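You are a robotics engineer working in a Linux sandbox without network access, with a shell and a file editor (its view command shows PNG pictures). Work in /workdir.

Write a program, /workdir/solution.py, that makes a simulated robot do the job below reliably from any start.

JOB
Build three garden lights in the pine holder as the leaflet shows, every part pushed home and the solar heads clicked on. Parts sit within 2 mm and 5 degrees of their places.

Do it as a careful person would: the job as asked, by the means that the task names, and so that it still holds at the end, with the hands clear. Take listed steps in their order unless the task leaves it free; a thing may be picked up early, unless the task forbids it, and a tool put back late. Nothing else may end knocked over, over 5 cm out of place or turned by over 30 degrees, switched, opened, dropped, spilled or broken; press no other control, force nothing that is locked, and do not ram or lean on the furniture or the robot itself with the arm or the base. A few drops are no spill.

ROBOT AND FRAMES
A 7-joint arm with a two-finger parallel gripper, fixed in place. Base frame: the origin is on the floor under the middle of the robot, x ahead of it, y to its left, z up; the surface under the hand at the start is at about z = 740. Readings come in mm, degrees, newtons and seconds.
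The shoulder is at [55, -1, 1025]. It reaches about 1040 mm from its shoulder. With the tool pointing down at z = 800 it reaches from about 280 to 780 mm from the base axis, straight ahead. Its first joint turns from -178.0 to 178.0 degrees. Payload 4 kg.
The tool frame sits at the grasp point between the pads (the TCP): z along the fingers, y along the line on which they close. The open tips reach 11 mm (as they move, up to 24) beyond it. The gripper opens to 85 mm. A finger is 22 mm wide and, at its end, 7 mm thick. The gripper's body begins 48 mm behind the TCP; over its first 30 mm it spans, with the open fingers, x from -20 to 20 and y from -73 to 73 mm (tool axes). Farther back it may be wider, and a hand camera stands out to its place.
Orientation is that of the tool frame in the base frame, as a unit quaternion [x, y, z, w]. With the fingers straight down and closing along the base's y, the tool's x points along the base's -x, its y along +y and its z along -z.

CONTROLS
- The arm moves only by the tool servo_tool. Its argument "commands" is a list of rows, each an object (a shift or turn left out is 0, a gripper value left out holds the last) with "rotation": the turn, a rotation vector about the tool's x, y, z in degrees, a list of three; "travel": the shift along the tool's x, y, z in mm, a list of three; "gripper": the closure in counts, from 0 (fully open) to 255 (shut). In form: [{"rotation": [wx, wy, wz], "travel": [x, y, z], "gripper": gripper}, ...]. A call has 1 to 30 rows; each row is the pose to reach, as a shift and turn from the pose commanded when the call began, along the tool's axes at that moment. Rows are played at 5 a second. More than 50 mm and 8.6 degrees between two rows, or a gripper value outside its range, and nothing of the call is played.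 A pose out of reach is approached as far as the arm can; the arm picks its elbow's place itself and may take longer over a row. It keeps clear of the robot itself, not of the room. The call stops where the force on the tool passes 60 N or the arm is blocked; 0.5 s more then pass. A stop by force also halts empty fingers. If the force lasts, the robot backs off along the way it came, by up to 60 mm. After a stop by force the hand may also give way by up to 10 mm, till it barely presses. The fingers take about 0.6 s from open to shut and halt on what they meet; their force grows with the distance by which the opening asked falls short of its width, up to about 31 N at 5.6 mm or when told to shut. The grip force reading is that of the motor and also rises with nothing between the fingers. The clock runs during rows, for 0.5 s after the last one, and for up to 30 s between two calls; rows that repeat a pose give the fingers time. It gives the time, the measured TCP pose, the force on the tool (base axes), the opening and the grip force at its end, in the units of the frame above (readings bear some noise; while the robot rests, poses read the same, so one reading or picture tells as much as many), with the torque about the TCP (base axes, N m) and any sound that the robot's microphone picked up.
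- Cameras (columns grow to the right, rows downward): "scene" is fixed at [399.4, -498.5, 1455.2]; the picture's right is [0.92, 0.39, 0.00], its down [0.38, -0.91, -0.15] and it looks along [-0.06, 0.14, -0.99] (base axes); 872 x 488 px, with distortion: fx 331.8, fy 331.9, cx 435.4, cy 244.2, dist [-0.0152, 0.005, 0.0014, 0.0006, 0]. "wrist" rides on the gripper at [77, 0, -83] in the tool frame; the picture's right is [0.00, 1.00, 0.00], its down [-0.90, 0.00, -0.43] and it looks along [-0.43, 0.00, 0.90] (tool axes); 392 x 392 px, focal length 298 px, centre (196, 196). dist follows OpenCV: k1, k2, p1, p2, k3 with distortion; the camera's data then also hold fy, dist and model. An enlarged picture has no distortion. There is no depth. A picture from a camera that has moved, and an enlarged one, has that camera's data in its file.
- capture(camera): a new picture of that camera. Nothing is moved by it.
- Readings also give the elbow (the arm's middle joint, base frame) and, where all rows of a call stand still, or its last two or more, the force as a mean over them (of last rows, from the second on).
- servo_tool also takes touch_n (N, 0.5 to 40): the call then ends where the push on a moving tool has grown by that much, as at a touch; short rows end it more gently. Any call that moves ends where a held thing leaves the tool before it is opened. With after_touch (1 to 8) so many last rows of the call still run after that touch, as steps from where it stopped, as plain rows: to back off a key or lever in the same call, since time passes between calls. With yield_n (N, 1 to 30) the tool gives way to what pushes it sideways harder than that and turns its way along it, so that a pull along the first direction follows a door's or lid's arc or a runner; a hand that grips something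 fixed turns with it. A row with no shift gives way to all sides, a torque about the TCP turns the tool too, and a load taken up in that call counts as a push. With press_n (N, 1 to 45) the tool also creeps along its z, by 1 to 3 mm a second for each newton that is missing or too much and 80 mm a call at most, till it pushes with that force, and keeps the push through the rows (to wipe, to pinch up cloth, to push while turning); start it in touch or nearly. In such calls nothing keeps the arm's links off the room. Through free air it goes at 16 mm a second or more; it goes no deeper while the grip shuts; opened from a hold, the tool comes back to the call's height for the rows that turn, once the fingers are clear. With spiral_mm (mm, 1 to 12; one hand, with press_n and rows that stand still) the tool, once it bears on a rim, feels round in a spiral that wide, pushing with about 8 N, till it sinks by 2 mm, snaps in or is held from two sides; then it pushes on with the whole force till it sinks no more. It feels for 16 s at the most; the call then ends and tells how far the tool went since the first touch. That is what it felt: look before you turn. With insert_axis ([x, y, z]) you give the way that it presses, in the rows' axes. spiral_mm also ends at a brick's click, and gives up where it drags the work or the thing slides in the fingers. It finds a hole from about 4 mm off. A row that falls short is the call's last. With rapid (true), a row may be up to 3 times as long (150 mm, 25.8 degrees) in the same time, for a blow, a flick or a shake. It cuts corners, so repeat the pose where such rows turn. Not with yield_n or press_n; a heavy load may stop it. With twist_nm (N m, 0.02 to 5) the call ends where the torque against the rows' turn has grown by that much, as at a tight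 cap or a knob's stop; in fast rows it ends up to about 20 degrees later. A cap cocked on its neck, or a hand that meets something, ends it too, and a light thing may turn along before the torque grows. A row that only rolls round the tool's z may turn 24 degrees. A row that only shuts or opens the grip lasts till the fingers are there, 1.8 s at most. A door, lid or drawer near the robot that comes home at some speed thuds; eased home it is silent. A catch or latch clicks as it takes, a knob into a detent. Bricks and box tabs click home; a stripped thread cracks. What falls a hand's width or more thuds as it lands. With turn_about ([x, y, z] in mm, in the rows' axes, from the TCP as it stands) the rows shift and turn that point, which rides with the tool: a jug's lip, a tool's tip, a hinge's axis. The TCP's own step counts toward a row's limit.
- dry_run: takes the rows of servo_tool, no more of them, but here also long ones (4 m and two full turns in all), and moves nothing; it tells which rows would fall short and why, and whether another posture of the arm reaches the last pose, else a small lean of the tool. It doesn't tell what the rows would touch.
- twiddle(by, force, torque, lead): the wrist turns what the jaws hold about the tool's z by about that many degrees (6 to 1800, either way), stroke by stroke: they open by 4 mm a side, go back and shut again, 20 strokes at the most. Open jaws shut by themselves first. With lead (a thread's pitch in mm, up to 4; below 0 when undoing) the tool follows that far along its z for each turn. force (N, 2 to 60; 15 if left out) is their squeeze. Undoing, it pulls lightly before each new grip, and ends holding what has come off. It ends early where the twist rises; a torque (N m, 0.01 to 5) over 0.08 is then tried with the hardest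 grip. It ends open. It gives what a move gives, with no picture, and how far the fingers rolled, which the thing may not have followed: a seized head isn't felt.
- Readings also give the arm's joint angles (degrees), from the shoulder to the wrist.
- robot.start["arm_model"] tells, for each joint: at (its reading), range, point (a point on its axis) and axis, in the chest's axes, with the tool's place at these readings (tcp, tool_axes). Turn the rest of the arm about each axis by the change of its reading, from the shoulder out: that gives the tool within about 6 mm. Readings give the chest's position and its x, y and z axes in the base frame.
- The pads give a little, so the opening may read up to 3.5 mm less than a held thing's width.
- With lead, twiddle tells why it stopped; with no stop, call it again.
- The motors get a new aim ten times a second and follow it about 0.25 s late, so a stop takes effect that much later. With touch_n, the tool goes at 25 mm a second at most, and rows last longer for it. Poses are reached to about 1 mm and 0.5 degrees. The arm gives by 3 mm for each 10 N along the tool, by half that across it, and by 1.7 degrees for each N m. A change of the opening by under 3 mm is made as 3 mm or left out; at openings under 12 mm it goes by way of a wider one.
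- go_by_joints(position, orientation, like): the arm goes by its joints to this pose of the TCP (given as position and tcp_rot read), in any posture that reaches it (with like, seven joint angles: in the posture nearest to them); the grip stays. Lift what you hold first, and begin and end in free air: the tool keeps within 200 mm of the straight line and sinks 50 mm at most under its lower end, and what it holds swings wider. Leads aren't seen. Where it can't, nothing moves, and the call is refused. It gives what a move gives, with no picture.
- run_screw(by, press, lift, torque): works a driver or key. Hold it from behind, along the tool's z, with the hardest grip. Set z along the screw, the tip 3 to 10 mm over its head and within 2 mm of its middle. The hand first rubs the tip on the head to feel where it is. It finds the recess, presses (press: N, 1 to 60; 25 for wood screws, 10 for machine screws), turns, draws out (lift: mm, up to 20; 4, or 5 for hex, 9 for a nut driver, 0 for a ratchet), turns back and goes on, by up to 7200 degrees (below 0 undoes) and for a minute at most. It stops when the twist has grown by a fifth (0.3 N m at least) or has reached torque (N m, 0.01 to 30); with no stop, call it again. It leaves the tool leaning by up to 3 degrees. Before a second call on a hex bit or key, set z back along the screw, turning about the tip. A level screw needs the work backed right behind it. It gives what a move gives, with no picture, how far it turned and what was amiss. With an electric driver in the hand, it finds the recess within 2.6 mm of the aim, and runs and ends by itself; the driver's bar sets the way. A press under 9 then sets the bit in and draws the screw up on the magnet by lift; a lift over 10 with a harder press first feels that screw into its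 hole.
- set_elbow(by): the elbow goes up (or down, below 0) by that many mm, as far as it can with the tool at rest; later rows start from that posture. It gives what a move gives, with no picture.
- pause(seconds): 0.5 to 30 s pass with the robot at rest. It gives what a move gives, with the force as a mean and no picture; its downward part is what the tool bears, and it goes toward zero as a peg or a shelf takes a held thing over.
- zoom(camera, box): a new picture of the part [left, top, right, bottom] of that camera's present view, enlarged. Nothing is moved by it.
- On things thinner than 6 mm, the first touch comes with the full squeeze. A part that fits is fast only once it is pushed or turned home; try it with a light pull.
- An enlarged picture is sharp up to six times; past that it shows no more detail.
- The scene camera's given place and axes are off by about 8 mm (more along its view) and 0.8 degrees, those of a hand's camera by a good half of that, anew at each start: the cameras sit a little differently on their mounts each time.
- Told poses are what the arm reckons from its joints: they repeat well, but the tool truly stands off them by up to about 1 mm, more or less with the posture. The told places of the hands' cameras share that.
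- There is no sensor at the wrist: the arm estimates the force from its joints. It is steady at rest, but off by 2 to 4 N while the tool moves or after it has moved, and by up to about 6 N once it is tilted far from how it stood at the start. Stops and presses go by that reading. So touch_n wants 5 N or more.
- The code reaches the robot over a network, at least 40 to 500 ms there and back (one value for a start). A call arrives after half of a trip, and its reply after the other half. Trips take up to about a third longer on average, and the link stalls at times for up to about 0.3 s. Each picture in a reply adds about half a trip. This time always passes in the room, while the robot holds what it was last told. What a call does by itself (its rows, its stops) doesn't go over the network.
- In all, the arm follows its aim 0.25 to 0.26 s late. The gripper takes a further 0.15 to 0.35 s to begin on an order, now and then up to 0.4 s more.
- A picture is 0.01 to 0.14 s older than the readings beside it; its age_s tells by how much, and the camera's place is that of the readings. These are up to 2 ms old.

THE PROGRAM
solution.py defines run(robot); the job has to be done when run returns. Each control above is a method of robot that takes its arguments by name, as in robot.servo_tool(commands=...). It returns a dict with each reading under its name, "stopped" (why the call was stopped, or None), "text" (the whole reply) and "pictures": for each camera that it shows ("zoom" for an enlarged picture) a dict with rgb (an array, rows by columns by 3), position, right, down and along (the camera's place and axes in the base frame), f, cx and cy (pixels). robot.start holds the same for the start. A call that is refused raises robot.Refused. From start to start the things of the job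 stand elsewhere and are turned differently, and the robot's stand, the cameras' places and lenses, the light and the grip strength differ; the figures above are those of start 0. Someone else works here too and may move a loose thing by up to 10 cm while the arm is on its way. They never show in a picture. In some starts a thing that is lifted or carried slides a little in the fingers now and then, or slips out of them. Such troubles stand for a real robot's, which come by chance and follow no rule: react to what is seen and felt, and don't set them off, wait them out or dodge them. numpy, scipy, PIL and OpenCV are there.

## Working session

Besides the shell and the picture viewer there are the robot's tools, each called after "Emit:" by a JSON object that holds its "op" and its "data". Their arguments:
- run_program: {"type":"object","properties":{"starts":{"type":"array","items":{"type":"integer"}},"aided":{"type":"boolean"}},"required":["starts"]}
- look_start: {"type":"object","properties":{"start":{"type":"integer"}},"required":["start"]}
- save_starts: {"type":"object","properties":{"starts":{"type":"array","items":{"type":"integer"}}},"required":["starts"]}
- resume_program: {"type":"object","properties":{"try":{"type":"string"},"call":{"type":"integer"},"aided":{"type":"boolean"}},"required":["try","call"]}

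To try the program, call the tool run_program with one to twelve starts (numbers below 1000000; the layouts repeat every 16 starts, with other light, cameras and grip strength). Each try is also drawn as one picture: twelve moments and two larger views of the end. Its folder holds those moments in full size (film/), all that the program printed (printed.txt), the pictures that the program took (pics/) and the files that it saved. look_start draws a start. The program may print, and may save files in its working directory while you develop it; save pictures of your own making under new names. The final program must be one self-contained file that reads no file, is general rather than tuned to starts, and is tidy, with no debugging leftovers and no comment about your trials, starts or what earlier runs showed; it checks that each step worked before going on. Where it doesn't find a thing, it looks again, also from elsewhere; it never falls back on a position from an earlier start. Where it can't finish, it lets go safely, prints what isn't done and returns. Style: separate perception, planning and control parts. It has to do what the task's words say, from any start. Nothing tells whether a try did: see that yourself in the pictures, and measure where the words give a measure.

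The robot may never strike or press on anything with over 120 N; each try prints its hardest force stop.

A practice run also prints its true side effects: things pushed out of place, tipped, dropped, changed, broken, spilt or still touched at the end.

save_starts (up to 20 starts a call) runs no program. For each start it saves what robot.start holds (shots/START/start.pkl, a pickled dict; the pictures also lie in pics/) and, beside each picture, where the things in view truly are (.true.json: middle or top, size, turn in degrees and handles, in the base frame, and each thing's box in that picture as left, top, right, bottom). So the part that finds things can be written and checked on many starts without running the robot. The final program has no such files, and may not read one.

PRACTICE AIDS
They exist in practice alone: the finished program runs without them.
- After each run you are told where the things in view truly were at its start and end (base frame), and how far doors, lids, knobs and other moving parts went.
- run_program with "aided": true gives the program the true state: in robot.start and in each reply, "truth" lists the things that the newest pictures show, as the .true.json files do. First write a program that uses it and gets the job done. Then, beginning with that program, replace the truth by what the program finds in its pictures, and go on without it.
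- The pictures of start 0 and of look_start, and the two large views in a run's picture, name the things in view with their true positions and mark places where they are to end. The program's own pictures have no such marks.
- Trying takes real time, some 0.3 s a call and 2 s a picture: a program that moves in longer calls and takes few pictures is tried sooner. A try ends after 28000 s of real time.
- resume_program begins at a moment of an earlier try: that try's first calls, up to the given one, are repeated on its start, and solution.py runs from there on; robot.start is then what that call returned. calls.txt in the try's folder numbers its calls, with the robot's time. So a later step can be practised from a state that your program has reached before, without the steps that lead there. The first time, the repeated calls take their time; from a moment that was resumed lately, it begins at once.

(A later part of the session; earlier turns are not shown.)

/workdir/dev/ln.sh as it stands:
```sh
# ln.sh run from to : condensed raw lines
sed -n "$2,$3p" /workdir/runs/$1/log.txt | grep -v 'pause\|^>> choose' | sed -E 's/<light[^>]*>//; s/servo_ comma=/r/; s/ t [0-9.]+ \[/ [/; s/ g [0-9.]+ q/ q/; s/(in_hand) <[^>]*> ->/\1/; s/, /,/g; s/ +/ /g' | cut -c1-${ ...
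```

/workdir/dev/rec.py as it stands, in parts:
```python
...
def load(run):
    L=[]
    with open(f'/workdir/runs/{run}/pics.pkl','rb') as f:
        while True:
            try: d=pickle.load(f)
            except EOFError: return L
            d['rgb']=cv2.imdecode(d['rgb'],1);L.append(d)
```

```bash
cd /workdir/dev; sh ln.sh 034_start121 378 662 190 | cut -c1-190
```

```text
 = choose_seating -> <hold c0 <[ 541. -314.3 944.4] yaw-30 lean0> <base m[ 540.6 -314.2 934.7] t0.0 y-148>> 0.8s
>> insert -30.000000000000043
#337 go_by_ [23.8,-675.9,901.8] F [-0.6,-2.1,-1.3] o 47.6 q [-92,60,3,35,-2,85,4] 
#338 go_by_ [264.5,-613.7,936.0] F [2.3,-0.8,0.5] o 14.8 q [-72,52,0,44,0,83,3] the held thing left the tool; the commanded pose is now the {'heard': 'thud'}
!! insert the arm was stopped on its way
>> recover 
#340 r8 [256.1,-616.0,1014.5] F [-0.9,-2.6,-1.5] o 0.0 q [-72,52,1,30,0,98,3] 
>> look_round [ 255.5 -616.2 935.2]
#341 go_by_ [223.7,-514.5,1169.9] F [1.2,-3.4,1.8] o 0.0 q [-72,10,1,81,0,60,0] 
#342 r3 [222.9,-514.9,1170.3] F [0.3,-2.2,1.5] o 85.3 q [-72,10,1,81,0,60,0] 
 = identify 1 [ 207.1 -498. 770. ] -> q0.81<head m[ 206.1 -496.9 749.8] t0.1 y-63> lens0:0.90 head0:0.81 head180:0.77 3.2s
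 = identify 1 [ 270.1 -375.7 770. ] -> q0.62<base m[ 271.3 -370.8 763.2] t59.6 y-110> lens0:0.51 base0:0.49 base114:0.49 4.0s
 = identify 1 [ 283.9 -562.6 770. ] -> q0.78<base m[ 288.7 -559.6 763. ] t59.1 y13> base59:0.70 base114:0.53 base114:0.52 7.0s
 = identify 1 [ 380.3 -694.1 770. ] -> q0.85<base m[ 380. -693.6 776.9] t0.0 y107> base0:0.85 base114:0.53 lens0:0.52 3.3s
 loose <head m[ 485.9 -471.6 749.8] t0.3 y-107> <head m[ 358.8 -261.9 749.8] t0.3 y-163> <base m[ 278.7 -437.5 777. ] t0.0 y-157> <lens m[ 427.1 -553.7 762.4] t0.1 y90> <lens m[ 117.2 -728.7
>> fetch 
 = next_grasp -> <hold c1 <[ 278.7 -437.5 786.4] yaw-75 lean0> <base m[ 278.7 -437.5 777. ] t0.0 y-157>> 3.8s
#349 r3 [222.9,-514.9,1170.3] F [0.4,-2.3,1.5] o 65.3 q [-72,10,1,81,0,60,0] 
#350 go_by_ [279.2,-437.1,866.2] F [-0.6,-2.4,1.6] o 65.3 q [-63,35,1,93,0,52,-12] 
 = locate <base m[ 278.7 -437.5 777. ] t0.0 y-157> -> None base0:0.05 0.1s
 = identify 1 [ 278.7 -437.5 777. ] -> q0.00None base0:0.29 base59:0.26 base90:0.24 1.8s
 = identify 2 [ 278.7 -437.5 777. ] -> q0.21<base m[ 274.2 -402.9 774.8] t10.4 y29> base139:0.31 base10:0.30 base160:0.29 7.2s
 = find_near <base m[ 278.7 -437.5 777. ] t0.0 y-157> -> None base139:0.31 base10:0.30 base160:0.29 9.0s
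!! fetch the reflector base is not where it was
>> recover 
#354 r8 [278.8,-437.7,946.3] F [-0.6,-1.4,-1.9] o 65.3 q [-63,29,1,86,0,64,-11] 
>> look_round [ 279. -437.6 866.8]
#355 go_by_ [301.4,-482.9,1170.8] F [0.6,-2.5,1.2] o 65.3 q [-64,10,0,81,0,60,0] 
#356 r3 [301.7,-482.7,1170.3] F [0.5,-2.6,1.1] o 85.3 q [-64,10,0,81,0,60,0] 
 = identify 1 [ 209.1 -497.6 770. ] -> q0.78<head m[ 206.6 -497. 749.8] t0.1 y153> lens1:0.90 head0:0.78 head180:0.74 3.5s
 = identify 1 [ 271.6 -373.7 770. ] -> q0.59<base m[ 271.4 -371.1 763.2] t59.5 y-117> base0:0.54 head0:0.53 lens0:0.48 3.6s
 = identify 1 [ 287.8 -560.3 770. ] -> q0.82<base m[ 288.9 -559.4 763.1] t59.0 y13> base59:0.73 base114:0.43 base114:0.42 6.2s
 loose <head m[ 485.9 -471.6 749.8] t0.3 y-107> <head m[ 358.8 -261.9 749.8] t0.3 y-163> <lens m[ 427.1 -553.7 762.4] t0.1 y90> <lens m[ 117.2 -728.7 762.5] t0.3 y-79> <lens m[ 100.9 -481.9 
>> fetch 
 = next_grasp -> <hold c6 <[ 378.9 -691.8 786.1] yaw-60 lean14> <base m[ 380. -693.6 776.9] t0.0 y107>> 4.0s
#362 r3 [301.7,-482.7,1170.3] F [0.6,-2.4,1.2] o 65.3 q [-64,10,0,81,0,60,0] 
#363 go_by_ [353.9,-613.2,1052.3] F [0.6,-0.9,3.1] o 65.3 q [-64,36,1,58,-2,63,4] 
#364 go_by_ [379.0,-691.8,866.0] F [0.4,-1.6,1.9] o 65.3 q [-66,64,2,35,-3,68,7] 
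 = locate <base m[ 380. -693.6 776.9] t0.0 y107> -> <base m[ 380.3 -693. 776.7] t0.1 y107> base0:0.82 0.1s
#367 r5 [378.7,-691.0,830.4] F [0.1,-3.2,2.5] o 65.3 q [-66,65,2,39,-4,63,7] 
#369 r2 [379.6,-691.0,828.4] F [-0.5,-1.9,2.5] o 65.3 q [-65,65,2,39,-4,62,7] 
#371 r2 [379.7,-691.4,827.2] F [-0.6,-2.4,1.8] o 65.3 q [-65,65,2,39,-3,62,7] 
#373 r2 [379.4,-690.7,825.9] F [-1.1,-1.4,1.2] o 65.3 q [-65,65,2,40,-3,62,7] 
#375 r9 touch=7.0 [379.4,-691.3,785.9] F [0.7,-1.6,3.0] o 65.3 q [-65,67,2,42,-4,57,8] 
 = locate <base m[ 380.3 -693. 776.7] t0.1 y107> -> <base m[ 380.4 -693.1 776.3] t0.1 y106> base0:0.85 0.1s
#378 r3 [379.4,-691.3,786.1] F [0.5,-1.7,2.9] o 47.6 q [-65,67,2,42,-4,57,8] 
#379 r7 [379.3,-691.2,865.1] F [0.7,-1.3,0.8] o 47.6 q [-65,63,2,36,-4,67,7] 
 = in_hand <base m[-0.5 -0. 10. ] t165.7 y0> 0.8s
 = choose_seating -> <hold c1 <[ 538.9 -313.2 944.5] yaw-30 lean14> <base m[ 540.6 -314.2 934.7] t0.0 y155>> 0.8s
>> insert -30.000000000000043
#382 go_by_ [378.1,-691.8,899.9] F [0.3,-2.3,0.2] o 47.6 q [-65,62,2,32,-4,72,7] 
#383 go_by_ [538.5,-312.9,987.2] F [0.1,-3.0,0.5] o 47.6 q [-33,28,1,82,-2,56,5] 
 = in_hand <base m[-0.9 -0. 10.2] t165.8 y0> 0.8s
#386 r3 [539.8,-313.5,982.1] F [-0.1,-2.0,0.6] o 47.6 q [-33,29,1,82,-1,55,4] 
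#388 r2 [538.6,-312.5,979.6] F [0.5,-1.6,1.1] o 47.6 q [-33,29,1,83,-2,54,5] 
#390 r2 [539.9,-313.9,975.2] F [-0.5,-1.0,2.1] o 47.6 q [-33,29,1,83,-2,54,5] 
#392 r14 touch=7.0 [539.6,-314.1,954.2] F [-0.3,-2.0,6.6] o 47.6 q [-34,30,1,85,-2,50,5] 
#393 r3 [540.3,-314.3,953.7] F [-0.7,-1.5,8.9] o 47.6 q [-33,30,1,85,-2,50,5] 
#394 r3 [540.5,-314.1,950.9] F [0.0,-1.4,9.8] o 47.6 q [-33,30,1,85,-2,50,5] 
#395 r3 [540.0,-313.8,947.7] F [-0.5,-2.4,11.5] o 47.6 q [-33,31,1,86,-2,49,5] 
#396 r3 [540.4,-314.0,947.2] F [-0.7,-2.2,15.1] o 47.6 q [-33,31,1,86,-2,49,5] 
#397 r3 [540.0,-314.3,946.5] F [-1.2,-1.2,19.8] o 47.6 q [-34,30,1,86,-2,48,5] 
#398 r3 [540.3,-314.4,944.9] F [-1.9,-1.4,20.5] o 47.6 q [-33,31,1,86,-2,48,5] 
#399 r3 [541.0,-314.5,944.4] F [-2.4,-1.5,24.1] o 47.6 q [-33,31,1,87,-2,48,5] 
#400 r3 [540.8,-314.3,944.3] F [-1.8,-1.6,25.0] o 47.6 q [-33,30,1,87,-2,47,5] 
#401 r3 [540.1,-314.5,944.3] F [-0.3,-2.0,27.5] o 47.6 q [-34,30,1,87,-2,47,5] 
#402 r2 [539.6,-314.7,944.8] F [0.6,-2.1,2.2] o 47.6 q [-34,31,1,86,-2,49,5] 
 = insert -30.000000000000043 -> True 0.9s
>> let_go 
#403 r3 [539.5,-314.5,944.6] F [-0.1,-1.7,1.3] o 65.3 q [-34,31,1,86,-2,49,5] 
#404 r8 [540.0,-314.5,1024.0] F [0.0,-1.0,-0.6] o 65.3 q [-33,27,1,77,-2,62,5] 
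 = on_light -> <base m[ 540.9 -314.6 934.6] t0.0 y170> base0:0.81 0.2s
>> finish <base m[ 540.9 -314.6 934.6] t0.0 y170>
>> fetch 
 = next_grasp -> <hold c16 <[ 271. -371.9 772.5] yaw-117 lean-3> <base m[ 271.4 -371.1 763.2] t59.5 y-117>> 3.2s
#407 go_by_ [270.5,-372.2,992.8] F [0.4,-2.6,0.5] o 65.3 q [-60,20,3,92,-4,70,-52] 
#408 go_by_ [271.2,-372.6,852.5] F [0.7,-1.7,1.2] o 65.3 q [-61,31,2,104,-5,47,-50] 
 = locate <base m[ 271.4 -371.1 763.2] t59.5 y-117> -> <base m[ 271.2 -370.3 763.2] t59.3 y-113> base59:0.52 0.1s
#411 r5 [271.5,-371.5,817.6] F [-1.1,-2.0,1.9] o 65.3 q [-60,35,2,105,-4,43,-49] 
#413 r2 [270.8,-371.8,815.2] F [-0.2,-1.6,0.8] o 65.3 q [-60,35,2,105,-4,42,-49] 
#415 r2 [270.7,-370.5,813.5] F [-0.2,-2.2,0.6] o 65.3 q [-60,36,2,106,-4,42,-49] 
#417 r2 [271.1,-371.4,812.6] F [-0.5,-1.7,0.9] o 65.3 q [-60,36,2,105,-3,42,-50] 
#419 r10 touch=7.0 [271.1,-371.2,772.5] F [-0.7,-1.6,2.0] o 65.3 q [-60,40,1,107,-3,36,-50] 
 = locate <base m[ 271.2 -370.3 763.2] t59.3 y-113> -> <base m[ 270.7 -370. 763.3] t59.4 y-112> base59:0.49 0.1s
#422 r3 [271.1,-371.3,772.7] F [-0.6,-1.6,1.9] o 48.1 q [-60,40,1,107,-3,36,-50] 
#423 r8 [271.5,-371.9,852.5] F [-0.7,-0.4,-1.6] o 48.1 q [-60,32,2,103,-3,48,-51] 
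 = in_hand <base m[-0.5 0.2 8.9] t123.4 y0> 0.8s
 = choose_seating -> <hold c13 <[ 457.4 -387.3 940. ] yaw-45 lean57> <base m[ 462.3 -392.5 934.7] t0.0 y-147>> 0.8s
>> insert -45.00000000000003
#426 go_by_ [270.0,-371.6,1028.4] F [-0.6,-1.3,-0.9] o 48.1 q [-60,20,2,86,-2,78,-52] 
#427 go_by_ [412.4,-410.9,990.5] F [0.0,-1.4,1.4] o 48.1 q [-50,15,0,113,-1,15,-17] 
#428 go_by_ [461.4,-384.5,1026.5] F [-1.2,-3.0,1.5] o 48.1 q [-44,13,0,126,0,-15,-2] 
#429 go_by_ [457.4,-386.9,1027.0] F [0.6,-0.3,1.7] o 48.1 q [-42,12,2,127,-2,-16,0] 
#430 go_by_ [457.4,-388.1,982.4] F [0.4,-1.9,3.3] o 48.1 q [-42,19,2,130,-1,-26,0] 
 = in_hand <base m[0.1 0.1 8. ] t122.9 y0> 0.9s
#433 r3 [457.3,-387.0,976.5] F [-0.4,-1.9,4.4] o 48.1 q [-42,20,2,131,-1,-28,0] 
#435 r2 [457.1,-387.5,973.3] F [-0.5,-1.8,3.4] o 48.1 q [-42,20,2,131,0,-29,0] 
#437 r2 [457.6,-387.7,970.0] F [-0.2,-1.2,3.5] o 48.1 q [-42,21,2,132,-1,-30,0] 
#439 r14 touch=7.0 [458.0,-388.5,952.1] F [-0.5,-2.8,4.7] o 48.1 q [-42,24,2,133,-1,-35,-1] stopped in row 13: the force on the tool changed by as much 
#440 r3 [458.1,-388.5,951.9] F [0.2,-3.0,6.6] o 48.1 q [-42,24,2,133,-1,-35,-1] 
#441 r3 [458.3,-388.7,951.3] F [-1.3,-3.2,9.4] o 48.1 q [-42,25,2,133,-1,-36,-1] 
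#442 r3 [458.4,-389.2,950.8] F [-1.5,-4.0,14.1] o 48.1 q [-42,25,2,134,-1,-37,-1] 
#443 r3 [457.9,-388.4,950.1] F [-0.3,-4.8,18.5] o 48.1 q [-42,26,2,134,-1,-38,-1] 
#444 r3 [457.6,-388.4,948.5] F [-0.6,-4.8,22.4] o 48.1 q [-42,26,2,134,-1,-39,-1] 
#445 r3 [458.0,-387.3,946.2] F [-1.4,-3.4,22.0] o 47.6 q [-42,26,2,135,-1,-40,-1] 
#446 r3 [457.5,-388.0,944.5] F [-0.9,-3.2,23.4] o 47.6 q [-42,27,2,135,-1,-41,-1] 
#447 r3 [457.9,-386.8,943.0] F [-1.4,-1.9,25.1] o 48.1 q [-42,27,2,135,-1,-41,-1] 
#448 r3 [458.5,-387.4,942.4] F [-0.3,0.1,26.3] o 48.1 q [-42,27,2,135,0,-41,-1] 
#449 r3 [458.3,-387.5,942.1] F [-1.0,-1.0,29.0] o 48.1 q [-42,28,2,135,0,-42,-1] 
#450 r2 [458.5,-387.0,942.3] F [-0.5,-3.9,2.3] o 48.1 q [-42,26,2,134,-1,-37,-1] 
 = insert -45.00000000000003 -> True 1.3s
>> let_go 
#451 r3 [458.6,-387.0,942.2] F [0.1,-2.9,2.9] o 65.3 q [-42,26,2,134,-1,-37,-1] 
#452 r8 [458.7,-387.1,1022.0] F [-1.3,-3.3,1.0] o 65.3 q [-41,13,3,128,-2,-19,0] 
 = on_light -> None base0:0.37 0.2s
>> finish None
!! finish the reflector base is not on the light
>> recover 
#455 r7 [459.1,-387.8,1100.0] F [0.6,-3.2,1.4] o 65.3 q [-34,5,10,120,-6,-2,4] 
>> inspect 
#456 go_by_ [479.7,-408.8,1165.2] F [-1.0,-2.1,1.8] o 65.3 q [-39,4,5,120,1,-15,-2] 
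#457 go_by_ [475.1,-402.7,1077.0] F [-0.2,-1.9,3.8] o 65.3 q [-34,10,11,108,-2,15,1] 
#458 go_by_ [462.4,-393.4,1045.0] F [0.3,-2.7,-0.6] o 65.3 q [-44,36,2,56,-1,88,0] 
#459 r3 [462.5,-393.3,1045.2] F [0.3,-2.7,-0.5] o 85.3 q [-44,36,2,56,-1,88,0] 
 = on_light -> None base0:0.23 0.2s
>> look_round [ 458.6 -387.1 1021.7]
#462 go_by_ [447.0,-376.4,1170.4] F [-0.4,-1.1,1.2] o 85.3 q [-43,10,2,81,-1,60,1] 
 = identify 1 [ 483.3 -467.7 770. ] -> q0.88<head m[ 486.1 -471.6 749.8] t0.0 y-56> lens0:0.90 head0:0.88 head180:0.73 3.7s
>> survey 1
#466 go_by_ [447.2,-376.5,1169.9] F [-0.3,-1.3,0.7] o 85.3 q [-43,10,2,80,-1,60,1] 
#467 go_by_ [599.5,13.1,1169.7] F [-1.1,-3.3,0.5] o 85.3 q [0,10,-1,80,0,60,0] 
#470 go_by_ [561.4,-200.8,1169.7] F [0.7,-1.5,0.4] o 85.3 q [-20,10,3,81,-1,60,1] 
 = identify 1 [ 488.3 -465.8 770. ] -> q0.81<head m[ 485.7 -471.9 749.8] t0.3 y-105> head0:0.81 lens0:0.77 head180:0.66 3.7s
 = identify 1 [ 363.8 -262.1 770. ] -> q0.80<head m[ 358.6 -262.1 749.8] t0.3 y-166> lens0:0.84 head0:0.80 head180:0.73 4.2s
#475 go_by_ [439.7,-382.8,1169.9] F [0.5,-0.9,1.9] o 85.3 q [-45,10,1,81,-1,60,1] 
 = identify 1 [ 293.3 -558. 770. ] -> q0.76<base m[ 288.7 -559.4 763.2] t59.1 y13> base59:0.70 base114:0.54 base60:0.45 7.5s
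 = identify 1 [ 427.9 -552.7 770. ] -> q0.72<lens m[ 427.3 -554.1 762.4] t0.2 y120> lens0:0.72 head180:0.48 head0:0.48 3.3s
 = identify 1 [ 502.9 -428.4 770. ] -> q0.21<head m[ 500.6 -459.5 769.2] t89.8 y169> lens0:0.59 head90:0.41 lens180:0.38 2.7s
 = identify 1 [ 333.1 -571.2 770. ] -> q0.21<base m[ 312.2 -568.9 764.5] t113.7 y141> lens84:0.51 lens84:0.50 base0:0.46 4.6s
#482 go_by_ [257.9,-501.8,1170.0] F [0.8,-2.0,2.0] o 85.3 q [-67,10,2,81,-1,60,1] 
 = identify 1 [ 207.2 -497.5 770. ] -> q0.78<head m[ 206. -496.8 749.8] t0.2 y-24> lens0:0.91 head0:0.78 head180:0.74 2.3s
 = identify 1 [ 117.4 -732.2 770. ] -> q0.67<lens m[ 117.2 -728.6 762.5] t0.3 y-73> lens0:0.67 lens180:0.45 lens180:0.44 4.9s
 = identify 1 [ 105.7 -483.8 770. ] -> q0.66<lens m[ 100.8 -481.8 762.4] t0.0 y33> lens0:0.66 head0:0.46 lens180:0.44 2.2s
#488 go_by_ [43.5,-538.9,1169.7] F [1.8,-1.8,2.0] o 85.3 q [-92,10,0,81,0,60,0] 
 = identify 1 [ 502.9 -428.4 770. ] -> q0.00None base90:0.27 base59:0.22 base114:0.21 1.3s
 = identify 1 [ 333.1 -571.2 770. ] -> q0.21<base m[ 312.2 -568.9 764.5] t113.7 y141> base0:0.46 base0:0.41 base59:0.40 2.7s
 = identify 2 [ 502.9 -428.4 770. ] -> q0.00None base152:0.29 base89:0.26 base92:0.25 4.6s
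 = identify 2 [ 333.1 -571.2 770. ] -> q0.39<base m[ 301.9 -551. 785.7] t70.0 y11> base151:0.55 base130:0.53 base161:0.50 11.9s
#491 go_by_ [43.0,-558.8,1170.2] F [0.2,-0.1,2.3] o 85.3 q [-92,7,0,90,0,44,1] 
#494 go_by_ [265.5,-520.2,1170.6] F [-2.1,-1.8,2.9] o 85.3 q [-70,6,-2,90,0,43,0] 
 = identify 1 [ 312.4 -590.1 770. ] -> q0.22<lens m[ 328.5 -584.9 786.9] t84.6 y-49> base59:0.73 base114:0.51 base114:0.50 4.4s
#498 go_by_ [454.0,-397.7,1170.0] F [-1.8,-2.6,2.9] o 85.3 q [-45,6,0,90,0,43,0] 
#501 go_by_ [578.7,-209.1,1170.3] F [-1.2,-3.2,1.7] o 85.3 q [-22,7,0,90,1,44,-1] 
#504 go_by_ [619.0,13.2,1170.4] F [-0.6,-3.6,1.1] o 85.3 q [-2,7,-3,90,1,44,-1] 
 = identify 1 [ 312.4 -590.1 770. ] -> q0.17<base m[ 313. -570.9 785.2] t59.4 y128> base59:0.73 base114:0.51 base114:0.50 3.6s
 = identify 2 [ 312.4 -590.1 770. ] -> q0.50<base m[ 288.3 -559.1 786.5] t119.1 y10> base58:0.76 base124:0.52 base113:0.52 10.8s
#507 go_by_ [489.9,10.6,1169.8] F [0.2,-1.5,0.7] o 85.3 q [-2,5,-3,80,0,80,0] 
#510 go_by_ [458.7,-160.8,1169.7] F [1.3,0.2,0.5] o 85.3 q [-21,5,1,81,0,79,1] 
#513 go_by_ [362.6,-305.5,1169.5] F [0.9,-1.2,0.9] o 85.3 q [-43,5,4,81,-1,80,1] 
 = identify 1 [ 520.2 -424.6 770. ] -> q0.05<head m[ 493.3 -457.3 769.2] t90.0 y-10> lens84:0.40 head90:0.35 lens180:0.34 1.7s
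 = identify 1 [ 333.7 -568.9 770. ] -> q0.22<lens m[ 339.8 -571.7 786.9] t84.4 y-130> lens84:0.49 lens84:0.45 base59:0.39 4.1s
#518 go_by_ [217.8,-399.8,1170.2] F [1.1,-1.3,1.1] o 85.3 q [-65,5,4,81,0,79,1] 
 = identify 1 [ 256.8 -639.6 770. ] -> q0.35<base m[ 281.9 -673.8 763.9] t90.0 y-60> base90:0.43 base114:0.42 base90:0.40 5.0s
 = identify 1 [ 314.3 -588.9 770. ] -> q0.30<lens m[ 324.6 -579.8 786.8] t84.5 y-142> base59:0.76 lens85:0.57 lens85:0.55 5.4s
#523 go_by_ [46.4,-429.8,1170.2] F [1.1,-1.4,1.7] o 85.3 q [-88,5,5,80,-1,80,1] 
 = identify 1 [ 248.7 -636.7 770. ] -> q0.21<lens m[ 264.1 -628.6 786.9] t84.5 y52> lens85:0.36 base114:0.29 base114:0.29 5.9s
 = identify 1 [ 520.2 -424.6 770. ] -> q0.00None base114:0.30 base60:0.25 base90:0.22 1.2s
 = identify 1 [ 333.7 -568.9 770. ] -> q0.20<base m[ 347.2 -563.9 764.3] t114.0 y49> base59:0.39 base0:0.38 base59:0.36 2.9s
 = identify 1 [ 256.8 -639.6 770. ] -> q0.35<base m[ 281.9 -673.8 763.9] t90.0 y-60> base90:0.43 base114:0.42 base90:0.40 2.8s
 = identify 1 [ 314.3 -588.9 770. ] -> q0.25<base m[ 309.5 -567.1 764.4] t114.0 y130> base59:0.76 base114:0.53 base114:0.53 2.8s
 = identify 1 [ 248.7 -636.7 770. ] -> q0.00None base114:0.29 base114:0.29 base90:0.28 3.4s
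 = identify 2 [ 520.2 -424.6 770. ] -> q0.32<base m[ 511.4 -411.4 769. ] t139.3 y-2> base139:0.50 base146:0.46 base160:0.42 5.3s
 = identify 2 [ 333.7 -568.9 770. ] -> q0.31<base m[ 299.9 -546. 789.1] t51.5 y70> base129:0.44 base138:0.42 base162:0.42 12.5s
 = identify 2 [ 256.8 -639.6 770. ] -> q0.29<base m[ 242.9 -655.2 786.2] t90.2 y-149> base131:0.43 base130:0.43 base90:0.43 11.0s
 = identify 2 [ 314.3 -588.9 770. ] -> q0.53<base m[ 288.1 -554.4 788.8] t117.6 y-0> base58:0.80 base104:0.57 base119:0.57 12.8s
 = identify 2 [ 248.7 -636.7 770. ] -> q0.09<base m[ 274.5 -623.1 764.5] t97.0 y70> base97:0.35 base108:0.33 base78:0.31 13.6s
 loose <head m[ 485.7 -471.9 749.8] t0.3 y-105> <head m[ 358.6 -262.1 749.8] t0.3 y-166> <base m[ 288.7 -559.4 763.2] t59.1 y13> <lens m[ 427.3 -554.1 762.4] t0.2 y120> <head m[ 206. -496.8 
 loose <head m[ 485.7 -471.9 749.8] t0.3 y-105> <head m[ 358.6 -262.1 749.8] t0.3 y-166> <base m[ 288.7 -559.4 763.2] t59.1 y13> <lens m[ 427.3 -554.1 762.4] t0.2 y120> <head m[ 206. -496.8 
>> fetch 
 = next_grasp -> <hold c140 <[ 289. -555.5 775.7] yaw3 lean5> <base m[ 288.7 -559.4 763.2] t59.1 y13>> 1.3s
#527 r3 [47.0,-429.6,1170.1] F [1.1,-1.3,1.7] o 65.3 q [-88,5,5,80,-1,80,1] 
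#528 go_by_ [289.3,-555.0,855.7] F [0.1,-1.6,2.2] o 65.3 q [-68,39,-1,90,4,33,68] 
 = locate <base m[ 288.7 -559.4 763.2] t59.1 y13> -> <base m[ 288.4 -558.9 763. ] t59.1 y13> base59:0.78 0.1s
#531 r5 [288.8,-555.1,820.6] F [0.4,-1.7,2.3] o 65.3 q [-67,42,0,92,4,28,67] 
#533 r2 [288.8,-555.3,818.3] F [0.5,-2.1,2.6] o 65.3 q [-67,42,0,92,4,28,67] 
#535 r2 [288.7,-554.3,816.3] F [0.7,-2.1,2.7] o 65.3 q [-67,43,0,92,4,28,67] 
#537 r9 touch=7.0 [288.5,-554.4,776.5] F [0.2,-1.0,2.5] o 65.3 q [-67,47,0,94,4,22,66] 
 = locate <base m[ 288.4 -558.9 763. ] t59.1 y13> -> <base m[ 288. -558.9 762.8] t59.1 y13> base59:0.73 0.1s
#540 r3 [288.5,-554.5,776.7] F [0.2,-1.1,2.4] o 47.3 q [-67,47,0,94,4,22,66] 
#541 r7 [289.0,-554.9,856.7] F [0.1,-2.5,1.9] o 47.3 q [-68,39,-1,90,4,33,67] 
 = in_hand <base m[-1.9 0. 14.6] t117.3 y0> 0.6s
 = choose_seating -> <hold c16 <[ 453.8 -384. 943.1] yaw-45 lean63> <base m[ 462.3 -392.5 934.7] t0.0 y124>> 0.6s
>> insert -45.00000000000003
#544 go_by_ [288.0,-554.5,997.5] F [-0.1,-2.4,-0.5] o 47.3 q [-67,30,0,78,2,54,69] 
#545 go_by_ [394.9,-512.9,963.7] F [-0.1,-2.3,2.2] o 47.3 q [-56,25,1,103,-2,15,43] 
#546 go_by_ [444.0,-445.0,972.3] F [-0.6,-2.3,2.7] o 47.3 q [-50,22,0,121,1,-15,16] 
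#547 go_by_ [454.4,-384.3,997.3] F [-0.1,-3.3,2.9] o 47.3 q [-44,19,0,135,-2,-37,1] {'heard': 'thud'}
#548 go_by_ [453.9,-384.4,985.2] F [-0.1,-2.1,3.2] o 47.3 q [-44,21,0,136,-2,-39,1] {'heard': 'thud'}
 = in_hand <base m[-2. 0. 14.7] t117.6 y0> 0.6s
#551 r3 [453.8,-383.8,980.5] F [0.3,-2.5,3.1] o 47.3 q [-44,22,0,136,-2,-41,1] 
#553 r2 [453.9,-384.0,977.5] F [0.3,-2.1,4.6] o 47.3 q [-44,22,0,136,-2,-40,1] 
#555 r2 [453.8,-383.7,973.9] F [0.3,-3.1,4.0] o 47.3 q [-44,23,0,136,-2,-42,1] 
#557 r14 touch=7.0 [454.3,-384.3,952.1] F [0.6,-2.1,8.6] o 47.3 q [-44,28,0,138,-2,-48,1] 
#558 r3 [453.9,-384.0,951.6] F [0.3,-3.2,11.9] o 47.3 q [-44,28,0,138,-2,-49,1] 
#559 r3 [454.3,-384.1,949.3] F [0.3,-2.7,13.7] o 47.3 q [-44,29,0,138,-2,-50,1] 
#560 r3 [454.3,-383.4,945.9] F [0.0,-2.3,13.3] o 47.3 q [-44,29,0,138,-2,-51,1] 
#561 r3 [453.8,-384.1,945.1] F [-0.1,-1.8,17.5] o 47.3 q [-44,30,0,138,-2,-52,0] 
#562 r3 [453.9,-384.4,944.1] F [-1.0,-1.4,20.8] o 47.3 q [-44,30,0,139,-2,-53,0] 
#563 r3 [454.6,-384.0,942.6] F [-2.0,-2.7,21.8] o 47.3 q [-44,31,0,139,-2,-54,0] 
#564 r3 [454.6,-384.5,942.0] F [-0.7,-1.9,26.2] o 47.3 q [-44,31,0,139,-2,-55,0] 
#565 r3 [454.3,-384.1,942.0] F [0.0,-3.5,27.8] o 47.3 q [-44,32,0,139,-2,-56,0] 
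#566 r3 [454.0,-384.1,941.9] F [-0.5,-3.8,29.0] o 47.3 q [-44,32,0,139,-2,-56,0] 
#567 r2 [454.1,-383.7,942.7] F [1.0,-4.7,3.6] o 47.3 q [-44,30,0,138,-2,-50,0] 
 = insert -45.00000000000003 -> True 0.8s
>> let_go 
#568 r3 [454.0,-383.9,942.1] F [-0.1,-2.0,3.7] o 65.3 q [-44,29,0,138,-1,-50,1] 
#569 r8 [454.4,-383.6,1022.0] F [0.0,-3.2,1.4] o 65.3 q [-43,15,0,133,-1,-30,1] 
 = on_light -> <base m[ 463. -392. 934.3] t0.1 y-35> base0:0.73 0.2s
>> finish <base m[ 463. -392. 934.3] t0.1 y-35>
>> fetch 
 = next_grasp -> None 0.9s
>> push_clear 
 = next_stroke -> None 0.0s
!! fetch no reflector base could be gripped
>> recover 
#572 r7 [454.1,-384.2,1100.6] F [-0.3,-2.5,0.6] o 65.3 q [-42,5,2,125,-3,-12,3] 
```

```bash
cd /workdir/dev; cat > pp.py <<'E'
import sys,cv2,numpy as np,rec,os
run=sys.argv[1];cols=int(sys.argv[2]);ns=[int(a) for a in sys.argv[3:] if a.isdigit()];key=[a for a in sys.argv[3:] if not a.isdigit()]
L=rec.load(run);ims=[]
for n in ns:
    d=min(L,key=lambda d:abs(d['n']-n))
    im=cv2.resize(d['rgb'],(392,392))[:,:,::-1].copy();cv2.putText(im,f"{d['n']} {d['tag']}",(4,14),0,.5,(0,0,255),1);ims.append(im)
    for t in d['truth'] or []:
        if key and any(k in str(t.get('name')) for k in key): print(d['n'],{a:b for a,b in t.items() if a not in('box','size')})
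while len(ims)%cols: ims.append(0*ims[0])
if os.path.exists('/tmp/m.png'): os.remove('/tmp/m.png')
cv2.imwrite('/tmp/m.png',np.vstack([np.hstack(ims[i:i+cols]) for i in range(0,len(ims),cols)]))
E
python3 pp.py 034_start121 3 432 454 461 reflector
```

```text
432 {'name': 'reflector base', 'centre': [541.0, -315.0, 935.0], 'yaw': -41.0, 'tilt': 1, 'foot_top_z': [898.0, 972.0]}
432 {'name': 'reflector base', 'centre': [289.0, -559.0, 763.0], 'yaw': 173.0, 'tilt': 59, 'foot_top_z': [720.0, 806.0]}
432 {'name': 'reflector base', 'centre': [463.0, -393.0, 980.0], 'yaw': 64.0, 'tilt': 154, 'foot_top_z': [935.0, 1026.0]}
454 {'name': 'reflector base', 'centre': [541.0, -315.0, 935.0], 'yaw': -41.0, 'tilt': 1, 'foot_top_z': [898.0, 972.0]}
454 {'name': 'reflector base', 'centre': [289.0, -559.0, 763.0], 'yaw': 173.0, 'tilt': 59, 'foot_top_z': [720.0, 806.0]}
454 {'name': 'reflector base', 'centre': [463.0, -390.0, 943.0], 'yaw': 52.0, 'tilt': 132, 'foot_top_z': [894.0, 993.0]}
461 {'name': 'reflector base', 'centre': [541.0, -315.0, 935.0], 'yaw': -41.0, 'tilt': 1, 'foot_top_z': [898.0, 972.0]}
461 {'name': 'reflector base', 'centre': [289.0, -559.0, 763.0], 'yaw': 173.0, 'tilt': 59, 'foot_top_z': [720.0, 806.0]}
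461 {'name': 'reflector base', 'centre': [463.0, -390.0, 943.0], 'yaw': 52.0, 'tilt': 132, 'foot_top_z': [894.0, 993.0]}
```

View /tmp/m.png

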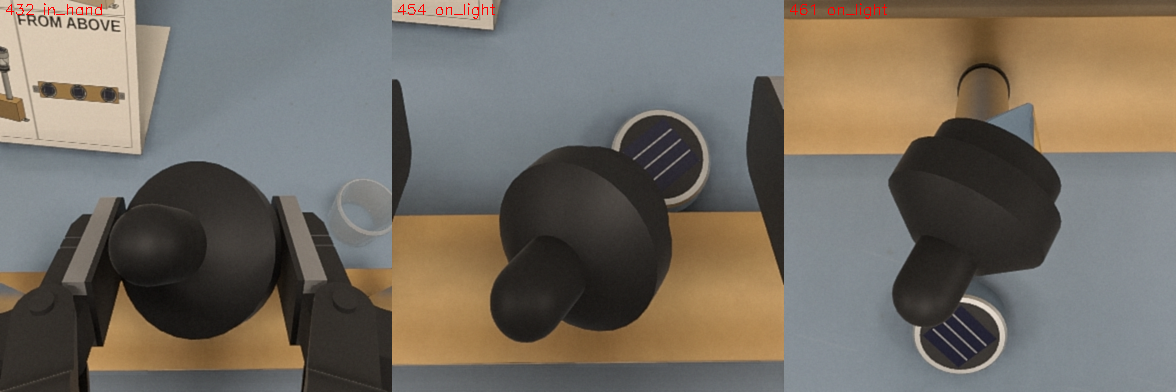

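```bash
cd /workdir/dev; python3 pp.py 034_start121 4 346 359 410 421 425 reflector | grep -v '541.0\|289.0\|380.0'
```

```text
346 {'name': 'reflector base', 'centre': [381.0, -693.0, 777.0], 'yaw': -74.0, 'tilt': 0, 'foot_top_z': [740.0, 813.0]}
346 {'name': 'reflector base', 'centre': [271.0, -372.0, 765.0], 'yaw': 7.0, 'tilt': 131, 'foot_top_z': [723.0, 807.0]}
359 {'name': 'reflector base', 'centre': [381.0, -693.0, 777.0], 'yaw': -74.0, 'tilt': 0, 'foot_top_z': [740.0, 813.0]}
359 {'name': 'reflector base', 'centre': [271.0, -372.0, 765.0], 'yaw': 7.0, 'tilt': 131, 'foot_top_z': [723.0, 807.0]}
410 {'name': 'reflector base', 'centre': [271.0, -372.0, 765.0], 'yaw': 7.0, 'tilt': 131, 'foot_top_z': [723.0, 807.0]}
421 {'name': 'reflector base', 'centre': [271.0, -372.0, 765.0], 'yaw': 7.0, 'tilt': 131, 'foot_top_z': [723.0, 807.0]}
425 {'name': 'reflector base', 'centre': [271.0, -373.0, 845.0], 'yaw': 7.0, 'tilt': 131, 'foot_top_z': [802.0, 888.0]}
```

View /tmp/m.png

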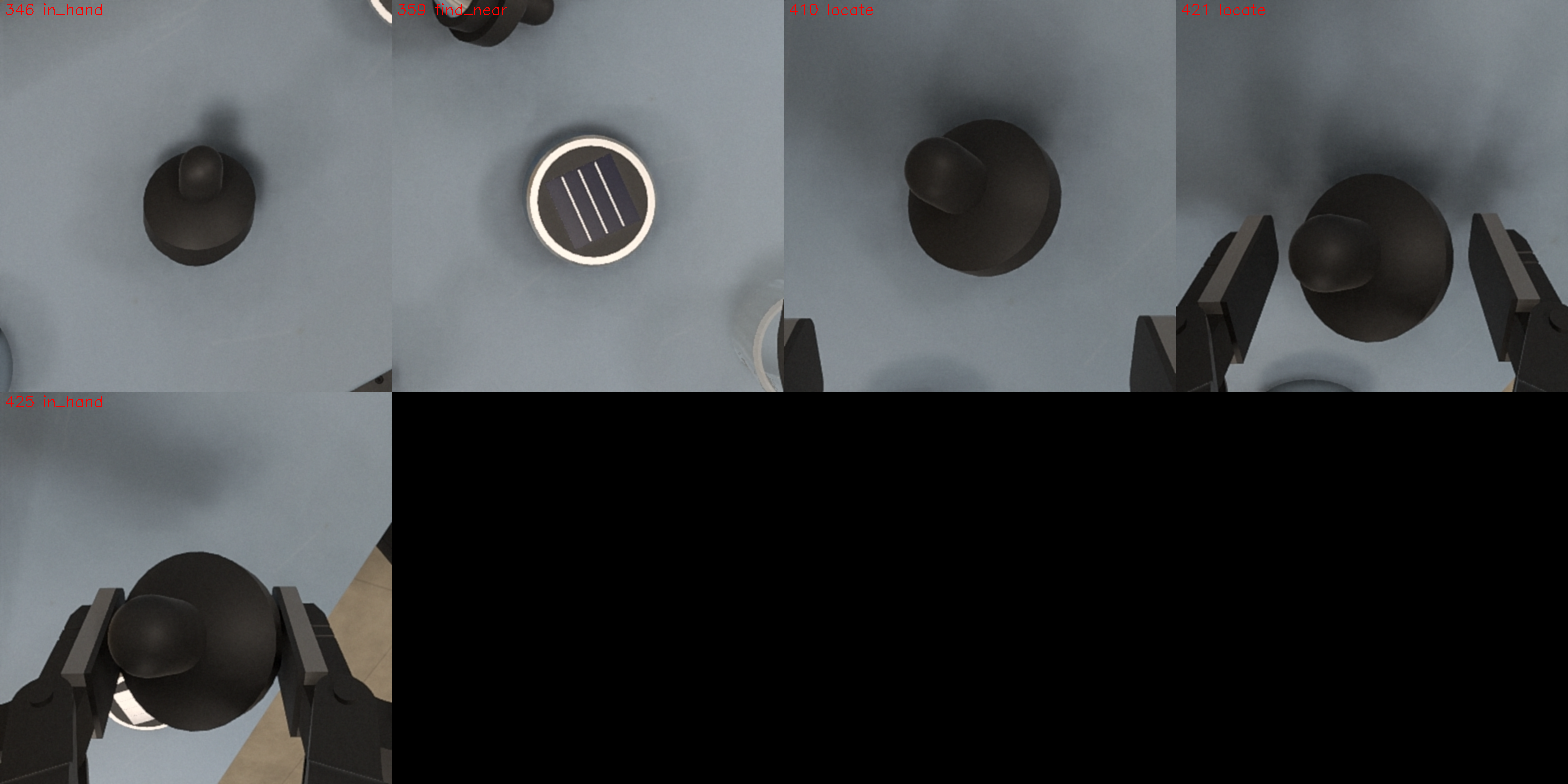

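```bash
cd /workdir/dev; cat te.py rp.py ev.py; echo ----; cat dr.py dr.sh; ls ../runs | wc -l; nproc; sh ln.sh 034_start131 160 250 200
```

```text
"""te.py kinds shape runs: perception vs truth"""
from shp import *
def truth_of(d,p):
    T=[t for t in d['truth'] or [] if t['name']==p.shape.name]
    return min(T,key=lambda t:norm(p.middle-t['centre']),default=None)
def runs(A): return [g.split('/')[-1] for a in A for g in sorted(glob.glob(f'../runs/{a}*'))]
if __name__=='__main__':
  for run in runs(sys.argv[3:]):
    P={d['n']:d for d in load(run)};print(run);last=None
    for name,n,m,a,r in events(run):
        if name not in sys.argv[1].split(',') or r is None or sys.argv[2] not in r.shape.name: continue
        d=P[n];w=lambda p:cur(p).carried_by(pose_of(d)) if name=='in_hand' else cur(p)
        t=truth_of(d,w(r))
        if t is None: print(n,'no truth');continue
        e=w(r).middle-t['centre']
        if last is not None and norm(last-t['centre'])<20: continue
        last=np.array(t['centre'])
        print(' ',n,name,r.shape.name.split()[-1],'err',e.round(1),'prior err',(w(a[0]).middle-t['centre']).round(1) if isinstance(a[0],Part) else '','tilt %.0f/%s'%(w(r).tilt,t.get('tilt')),t['size'],d['read']['opening'])
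"""rp.py kinds shape runs: replay Eyes methods on stored pictures against truth"""
from te import *
class FE(Eyes):
    def __init__(s,d,m): s.d,s.mount=d,m
    def close_up(s,place,reach,in_tool=False): return mkview(s.d,s.mount,in_tool)
def curl(l):
    L=Light(l.hole);L.parts=[cur(p) for p in l.parts];return L
def conv(x): return cur(x) if isinstance(x,Part) else curl(x) if isinstance(x,Light) else x
Q=[];r0=Matcher.refine
def rf(s,*a): r=r0(s,*a);Q.append(r);return r
Matcher.refine=rf
def replay(kinds,shape,R):
  for run in runs(R):
    P={d['n']:d for d in load(run)};E=events(run)
    for e0,(name,n,m,a,r) in zip(E,E[1:]):
        if name not in kinds: continue
        a=[conv(x) for x in a];sh=a[0].shape if isinstance(a[0],Part) else a[0].needs
        if shape not in sh.name: continue
        d=P[n];Q.clear();r=getattr(FE(d,m),name)(*a);r=r[0] if isinstance(r,tuple) else r
        if r is None: yield run,n,name,sh,None,max(q.quality for q in Q),0,0;continue
        q=[x.quality for x in Q if x.part.foot is r.foot][0]
        w=r.carried_by(pose_of(d)) if name=='in_hand' else r;t=truth_of(d,w)
        if t is not None and (name!='in_hand' or d['read']['opening']<sh.width+5): yield run,n,name,sh,w.middle-t['centre'],q,w.tilt,t.get('tilt')
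if __name__=='__main__':
    D=collections.defaultdict(list)
    for run,n,name,sh,e,q,tl,tt in replay(sys.argv[1].split(','),sys.argv[2],sys.argv[3:]):
        if e is None or abs(e).max()>1.6: print(run,n,name,sh.name,e,'q%.2f tilt %.0f/%s'%(q,tl,tt))
        if e is not None: D[name,sh.name].append([*e,q])
    for k in sorted(D): A=np.array(D[k]);print(*k,len(A),'mean',A[:,:3].mean(0),'sd',A[:,:3].std(0),'q',np.percentile(A[:,3],[0,50]))
"""ev.py run kinds [shape] [first] [count]: montage of perception events"""
from shp import *
def show(run,sel,cols=5,w=380):
    P={d['n']:d for d in load(run)};ims=[]
    for name,n,m,a,r in sel:
        v=mkview(P[n],m,name=='in_hand');g=[cur(x) for x in a if isinstance(x,Part)]
        ims.append(draw(v,[cur(r)] if r else g,2,cols=[(255,0,0) if r else (0,255,0)]));cv2.putText(ims[-1],f'{name} #{n}',(5,30),0,1,(255,255,0),2)
    mont(ims,'/tmp/m.png',cols,w)
if __name__=='__main__':
    A=sys.argv+['','0','10'][len(sys.argv)-3:];run=glob.glob(f'../runs/{A[1]}*')[0].split('/')[-1]
    def nm(e):
        p=[x for x in (e[4],*e[3]) if isinstance(x,Part)];return p[0].shape.name if p else 'none'
    E=events(run)
    S=[e for e in E if str(e[1]) in A[2].split(',')] or [e for e in E if e[0] in A[2].split(',') and A[3] in nm(e)][int(A[4]):][:int(A[5])]
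    show(run,S)
----
"""offline: planning after a part has come to rest at a random place"""
from ps import *
import copy as cp
def cases(count):
    rng=np.random.default_rng(1);BS=list(benches())
    for c in range(count):
        n,B0,K=BS[c%16];B=cp.copy(B0);B.lights=[Light(l.hole) for l in B0.lights]
        i=rng.integers(5);shape=STEPS[i];k=rng.integers(3)
        same=[p for p in B0.loose if p.shape is shape];org=same[rng.integers(3)]
        lv=[i+1]*3;lv[k]=i;fill(B,lv)
        B.loose=[p for p in B0.loose if STEPS.index(p.shape)>i]
        ob=Planner(K,B).obstacles()
        while True:
            u=max(0,rng.uniform(-.3,.9));xy=(org.middle*(1-u)+B.lights[k].hole*u+rng.normal(0,50,3))*LEVEL
            tops=[t.top for t in B.trays if t.margin(xy)>15];level=max(tops,default=TABLE_Z)
            tl=[t for t in shape.rests if t>0 or shape in(LENS,HEAD)]
            p=resting(shape,tl[rng.integers(len(tl))],rng.uniform(0,360),level).moved(xy)
            r=p.rings(16);pts=np.concatenate([r[1:]*s+r[:-1]*(1-s) for s in np.linspace(0,1,6)]).reshape(-1,3)
            if ob.clearance(np.column_stack([pts,0*pts[:,0]]))>-.01: break
        B.loose.append(p);yield c,n,B,K,p
def solve(B,K,p):
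    P=Planner(K,B);out=[];light=P.next_light();need=light.needs
    for _ in range(7):
        g=P.next_grasp(light)
        if g is None: return False,out
        s=g.part.shape;B.loose=[o for o in B.loose if norm(o.middle-g.part.middle)>1]
        se=P.seating(g.held,light) if s is need else None
        if se is None or se.cost==np.inf:
            h=P.lay_overs(g.held.shape,light)(g.held);out.append(f'[{s.name[-4:]} g{g.cost:.0f} l{h.cost:.0f} t{h.part.tilt:.0f}]')
            if h.cost==np.inf: return False,out
            B.note(h.part)
        else: return True,out+[f'{g.cost:.0f}/{se.cost:.0f}']
    return False,out
if __name__=='__main__':
    sel=eval(sys.argv[1])
    for c,n,B,K,p in cases(max(sel)+1):
        if c not in sel: continue
        h=((p.middle-B.holder.pose.p)@B.holder.pose.R)[:2].round().astype(int).tolist()
        nb=min([norm((o.middle-p.middle)[:2]) for o in B.loose if o is not p],default=999)
        tr=max(t.margin(p.middle) for t in B.trays);ng=len(Planner(K,B).grasps(p))
        t=time.process_time();ok,out=solve(B,K,p)
        print(c,'ok' if ok else 'FAIL',f'L{n}',p.shape.name[-4:],f't{p.tilt:.0f} r{norm((p.middle-K.shoulder)[:2]):.0f} a{wrap(bearing(p.axis)-bearing(p.middle-K.shoulder)):.0f} h{h} ah{wrap(bearing(p.axis)-B.yaw):.0f} nb{nb:.0f} tray{tr:.0f} ng{ng}',*out,f'{time.process_time()-t:.0f}s',flush=True)
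export OMP_NUM_THREADS=1 OPENBLAS_NUM_THREADS=1; python3 dr.py "list($1)[0::2]" > /tmp/d1.txt 2>&1 & python3 dr.py "list($1)[1::2]" > /tmp/d2.txt 2>&1; wait; sort -n /tmp/d1.txt /tmp/d2.txt > /tmp/d.txt; grep -c ' ok ' /tmp/d.txt; grep -v ' ok ' /tmp/d.txt
147
2
#146 go_by_ [655.1,-18.0,841.5] F [1.5,-0.8,0.0] o 39.2 q [-2,38,-1,102,4,15,99] 
#147 go_by_ [647.4,-37.7,870.6] F [0.8,-0.2,-0.1] o 39.2 q [4,37,-1,94,31,35,113] 
 = locate <spike m[666.1 -53.4 773.1] t90.0 y141> -> <spike m[666.4 -53.4 773.3] t90.3 y141> spike90:0.70 0.1s
#150 r4 [647.4,-37.3,835.8] F [0.6,-1.5,1.5] o 39.2 q [6,40,1,96,33,30,109] 
#152 r2 [646.5,-38.3,833.6] F [0.4,-1.0,1.9] o 39.2 q [6,41,1,96,33,30,109] 
#154 r2 [647.6,-37.1,831.6] F [0.8,-1.5,1.4] o 39.2 q [6,41,1,96,33,30,108] 
#156 r2 [646.6,-37.1,830.7] F [2.1,-1.7,1.4] o 39.2 q [6,41,2,96,33,30,108] 
#158 r9 touch=7.0 [646.8,-37.2,789.8] F [0.9,-1.3,1.9] o 39.2 q [8,45,4,97,36,24,105] 
 = locate <spike m[666.4 -53.4 773.3] t90.3 y141> -> <spike m[666.4 -53.6 773.5] t90.6 y141> spike91:0.56 0.1s
#161 r3 [646.9,-37.3,790.1] F [1.0,-1.2,2.0] o 22.9 q [8,45,4,97,36,24,105] 
#162 r7 [647.0,-37.8,870.4] F [1.0,-1.9,-0.5] o 22.9 q [4,37,-2,94,32,35,111] 
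 = in_hand <spike m[-16.3 -0.1 25.4] t113.3 y0> 0.6s
 = choose_seating -> <hold c68 <[ 498. -335.1 838.9] yaw-60 lean67> <spike m[ 506.4 -349.7 814. ] t0.0 y-170>> 0.6s
>> insert -60.0
#165 go_by_ [647.9,-38.7,939.5] F [0.8,-1.6,-0.5] o 22.9 q [3,32,-2,89,26,44,119] 
#166 go_by_ [671.4,-12.2,894.7] F [1.1,-1.0,1.3] o 22.9 q [-2,33,-1,101,3,15,90] 
#167 go_by_ [681.8,-82.8,898.5] F [1.5,-0.3,0.6] o 22.9 q [-8,34,0,114,2,-15,37] 
#168 go_by_ [637.1,-200.7,914.8] F [0.5,-1.3,2.3] o 22.9 q [-11,34,1,124,-23,-36,23] 
#169 go_by_ [497.9,-335.3,939.6] F [1.3,-2.2,2.3] o 22.6 q [-14,35,4,133,-47,-57,9] 
#170 go_by_ [497.7,-335.3,908.1] F [0.3,-2.1,2.7] o 22.6 q [-18,41,-2,133,-46,-63,6] 
 = in_hand <spike m[-11.8 -0.2 29.2] t127.6 y0> 0.6s
#173 r6 [498.6,-336.0,904.2] F [0.1,-2.7,1.8] o 22.6 q [-21,32,0,126,-55,-37,23] 
#175 r2 [498.1,-336.3,901.4] F [0.9,-2.2,1.4] o 22.6 q [-21,32,1,126,-55,-37,23] 
#177 r2 [498.3,-335.0,898.4] F [0.4,-2.2,3.1] o 22.6 q [-21,32,0,126,-55,-38,22] 
#179 r29 touch=7.0 [499.2,-336.0,891.6] F [0.1,-1.5,2.2] o 22.6 q [-21,34,0,126,-53,-38,20] stopped in row 8: the force on the tool changed by as much a 
#180 r4 [498.4,-335.0,898.3] F [0.9,-2.6,0.4] o 22.6 q [-21,32,1,126,-54,-38,22] 
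 = in_hand <spike m[-11.1 -0.1 34.5] t131.3 y0> 0.5s
#183 r3 [497.0,-334.0,900.7] F [0.7,-1.8,1.6] o 22.6 q [-20,30,3,124,-61,-30,29] 
#185 r2 [497.5,-333.6,901.9] F [0.7,-1.9,1.7] o 22.6 q [-20,30,3,124,-60,-30,29] 
#187 r29 touch=7.0 [497.9,-333.6,890.3] F [0.6,-2.3,1.7] o 22.6 q [-21,32,2,125,-57,-31,26] stopped in row 9: the force on the tool changed by as much a 
#188 r4 [496.8,-333.7,902.6] F [0.3,-2.6,0.7] o 22.6 q [-20,30,4,124,-60,-30,29] 
 = in_hand <spike m[-13.2 -0.1 36.3] t129.3 y0> 0.5s
#191 r3 [499.3,-336.9,903.4] F [0.1,-2.4,1.6] o 22.6 q [-20,31,3,125,-58,-33,26] 
#193 r2 [499.6,-336.4,904.4] F [0.7,-1.8,1.2] o 22.6 q [-20,31,3,125,-58,-33,26] 
#195 r30 touch=7.0 [499.3,-337.0,890.1] F [0.7,-1.8,2.1] o 22.6 q [-21,33,2,125,-55,-35,22] stopped in row 10: the force on the tool changed by as much 
#196 r4 [499.4,-337.1,904.5] F [0.5,-2.0,0.1] o 22.6 q [-20,31,3,125,-58,-32,26] 
 = in_hand <spike m[-12.9 -0.1 36.4] t129.3 y0> 0.5s
#199 r4 [494.1,-327.7,904.8] F [0.7,-3.6,1.2] o 22.6 q [-19,30,3,126,-58,-34,25] 
#201 r29 touch=7.0 [493.6,-327.4,864.4] F [1.0,-2.5,1.3] o 22.6 q [-20,37,1,128,-50,-40,16] stopped in row 21: the force on the tool changed by as much 
 = insert -60.0 -> True 2.4s
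>> let_go 
#202 r3 [493.6,-327.5,864.6] F [1.0,-2.5,1.3] o 40.3 q [-20,37,1,128,-50,-40,16] 
#203 r8 [494.1,-327.4,945.3] F [0.7,-2.9,0.0] o 40.3 q [-14,24,8,125,-68,-28,37] 
 = on_light -> None spike0:0.39 0.3s
>> finish None
!! finish the ground spike is not on the light
>> recover 
#206 r8 [493.5,-326.9,1025.0] F [0.7,-2.0,0.6] o 40.3 q [-12,14,11,118,-99,-27,72] 
>> inspect 
#207 go_by_ [545.7,-332.3,1066.7] F [-0.5,-1.9,1.7] o 40.3 q [-12,15,12,117,-74,-24,47] 
#208 go_by_ [594.5,-316.8,1096.2] F [-0.3,-3.2,1.6] o 40.3 q [-13,15,11,116,-50,-21,24] 
#209 go_by_ [632.4,-289.0,1109.1] F [0.0,-1.4,2.8] o 40.3 q [-14,16,10,114,-25,-18,-1] 
#210 go_by_ [655.3,-260.6,1105.6] F [0.0,-1.4,3.2] o 40.3 q [-17,17,8,112,-2,-15,-23] 
#211 go_by_ [641.9,-310.5,1037.4] F [1.3,-0.8,2.0] o 40.3 q [-22,23,6,97,0,14,-19] 
#212 go_by_ [506.6,-349.9,993.6] F [1.5,0.6,-0.1] o 40.3 q [-37,38,2,62,-2,80,-6] 
#213 r3 [506.7,-349.8,994.0] F [0.9,-0.9,-0.4] o 85.1 q [-37,38,2,62,-2,80,-6] 
 = on_light -> <spike m[ 511.3 -354.5 792.8] t0.0 y-88> spike0:0.47 0.2s
 = inspect -> <spike m[ 511.3 -354.5 792.8] t0.0 y-88> 0.3s
>> finish <spike m[ 511.3 -354.5 792.8] t0.0 y-88>
>> fetch 
 = next_grasp -> <hold c1 <[ 685. -250.6 847. ] yaw-15 lean0> <stem m[ 685. -250.7 802. ] t0.1 y72>> 2.1s
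#216 r3 [506.7,-349.8,994.0] F [1.1,-0.9,-0.6] o 37.7 q [-37,38,2,62,-2,80,-6] 
#217 go_by_ [685.1,-250.8,926.7] F [0.4,0.1,0.0] o 37.7 q [-22,59,0,32,0,89,7] 
 = locate <stem m[ 685. -250.7 802. ] t0.1 y72> -> <stem m[ 684.3 -251. 801.9] t0.3 y133> stem0:0.75 0.1s
#220 r5 [684.1,-251.3,891.5] F [1.1,-0.9,1.0] o 37.7 q [-22,59,0,39,0,82,7] 
#222 r2 [684.6,-250.3,889.8] F [1.2,0.5,-0.4] o 37.7 q [-22,59,0,39,0,82,7] 
```

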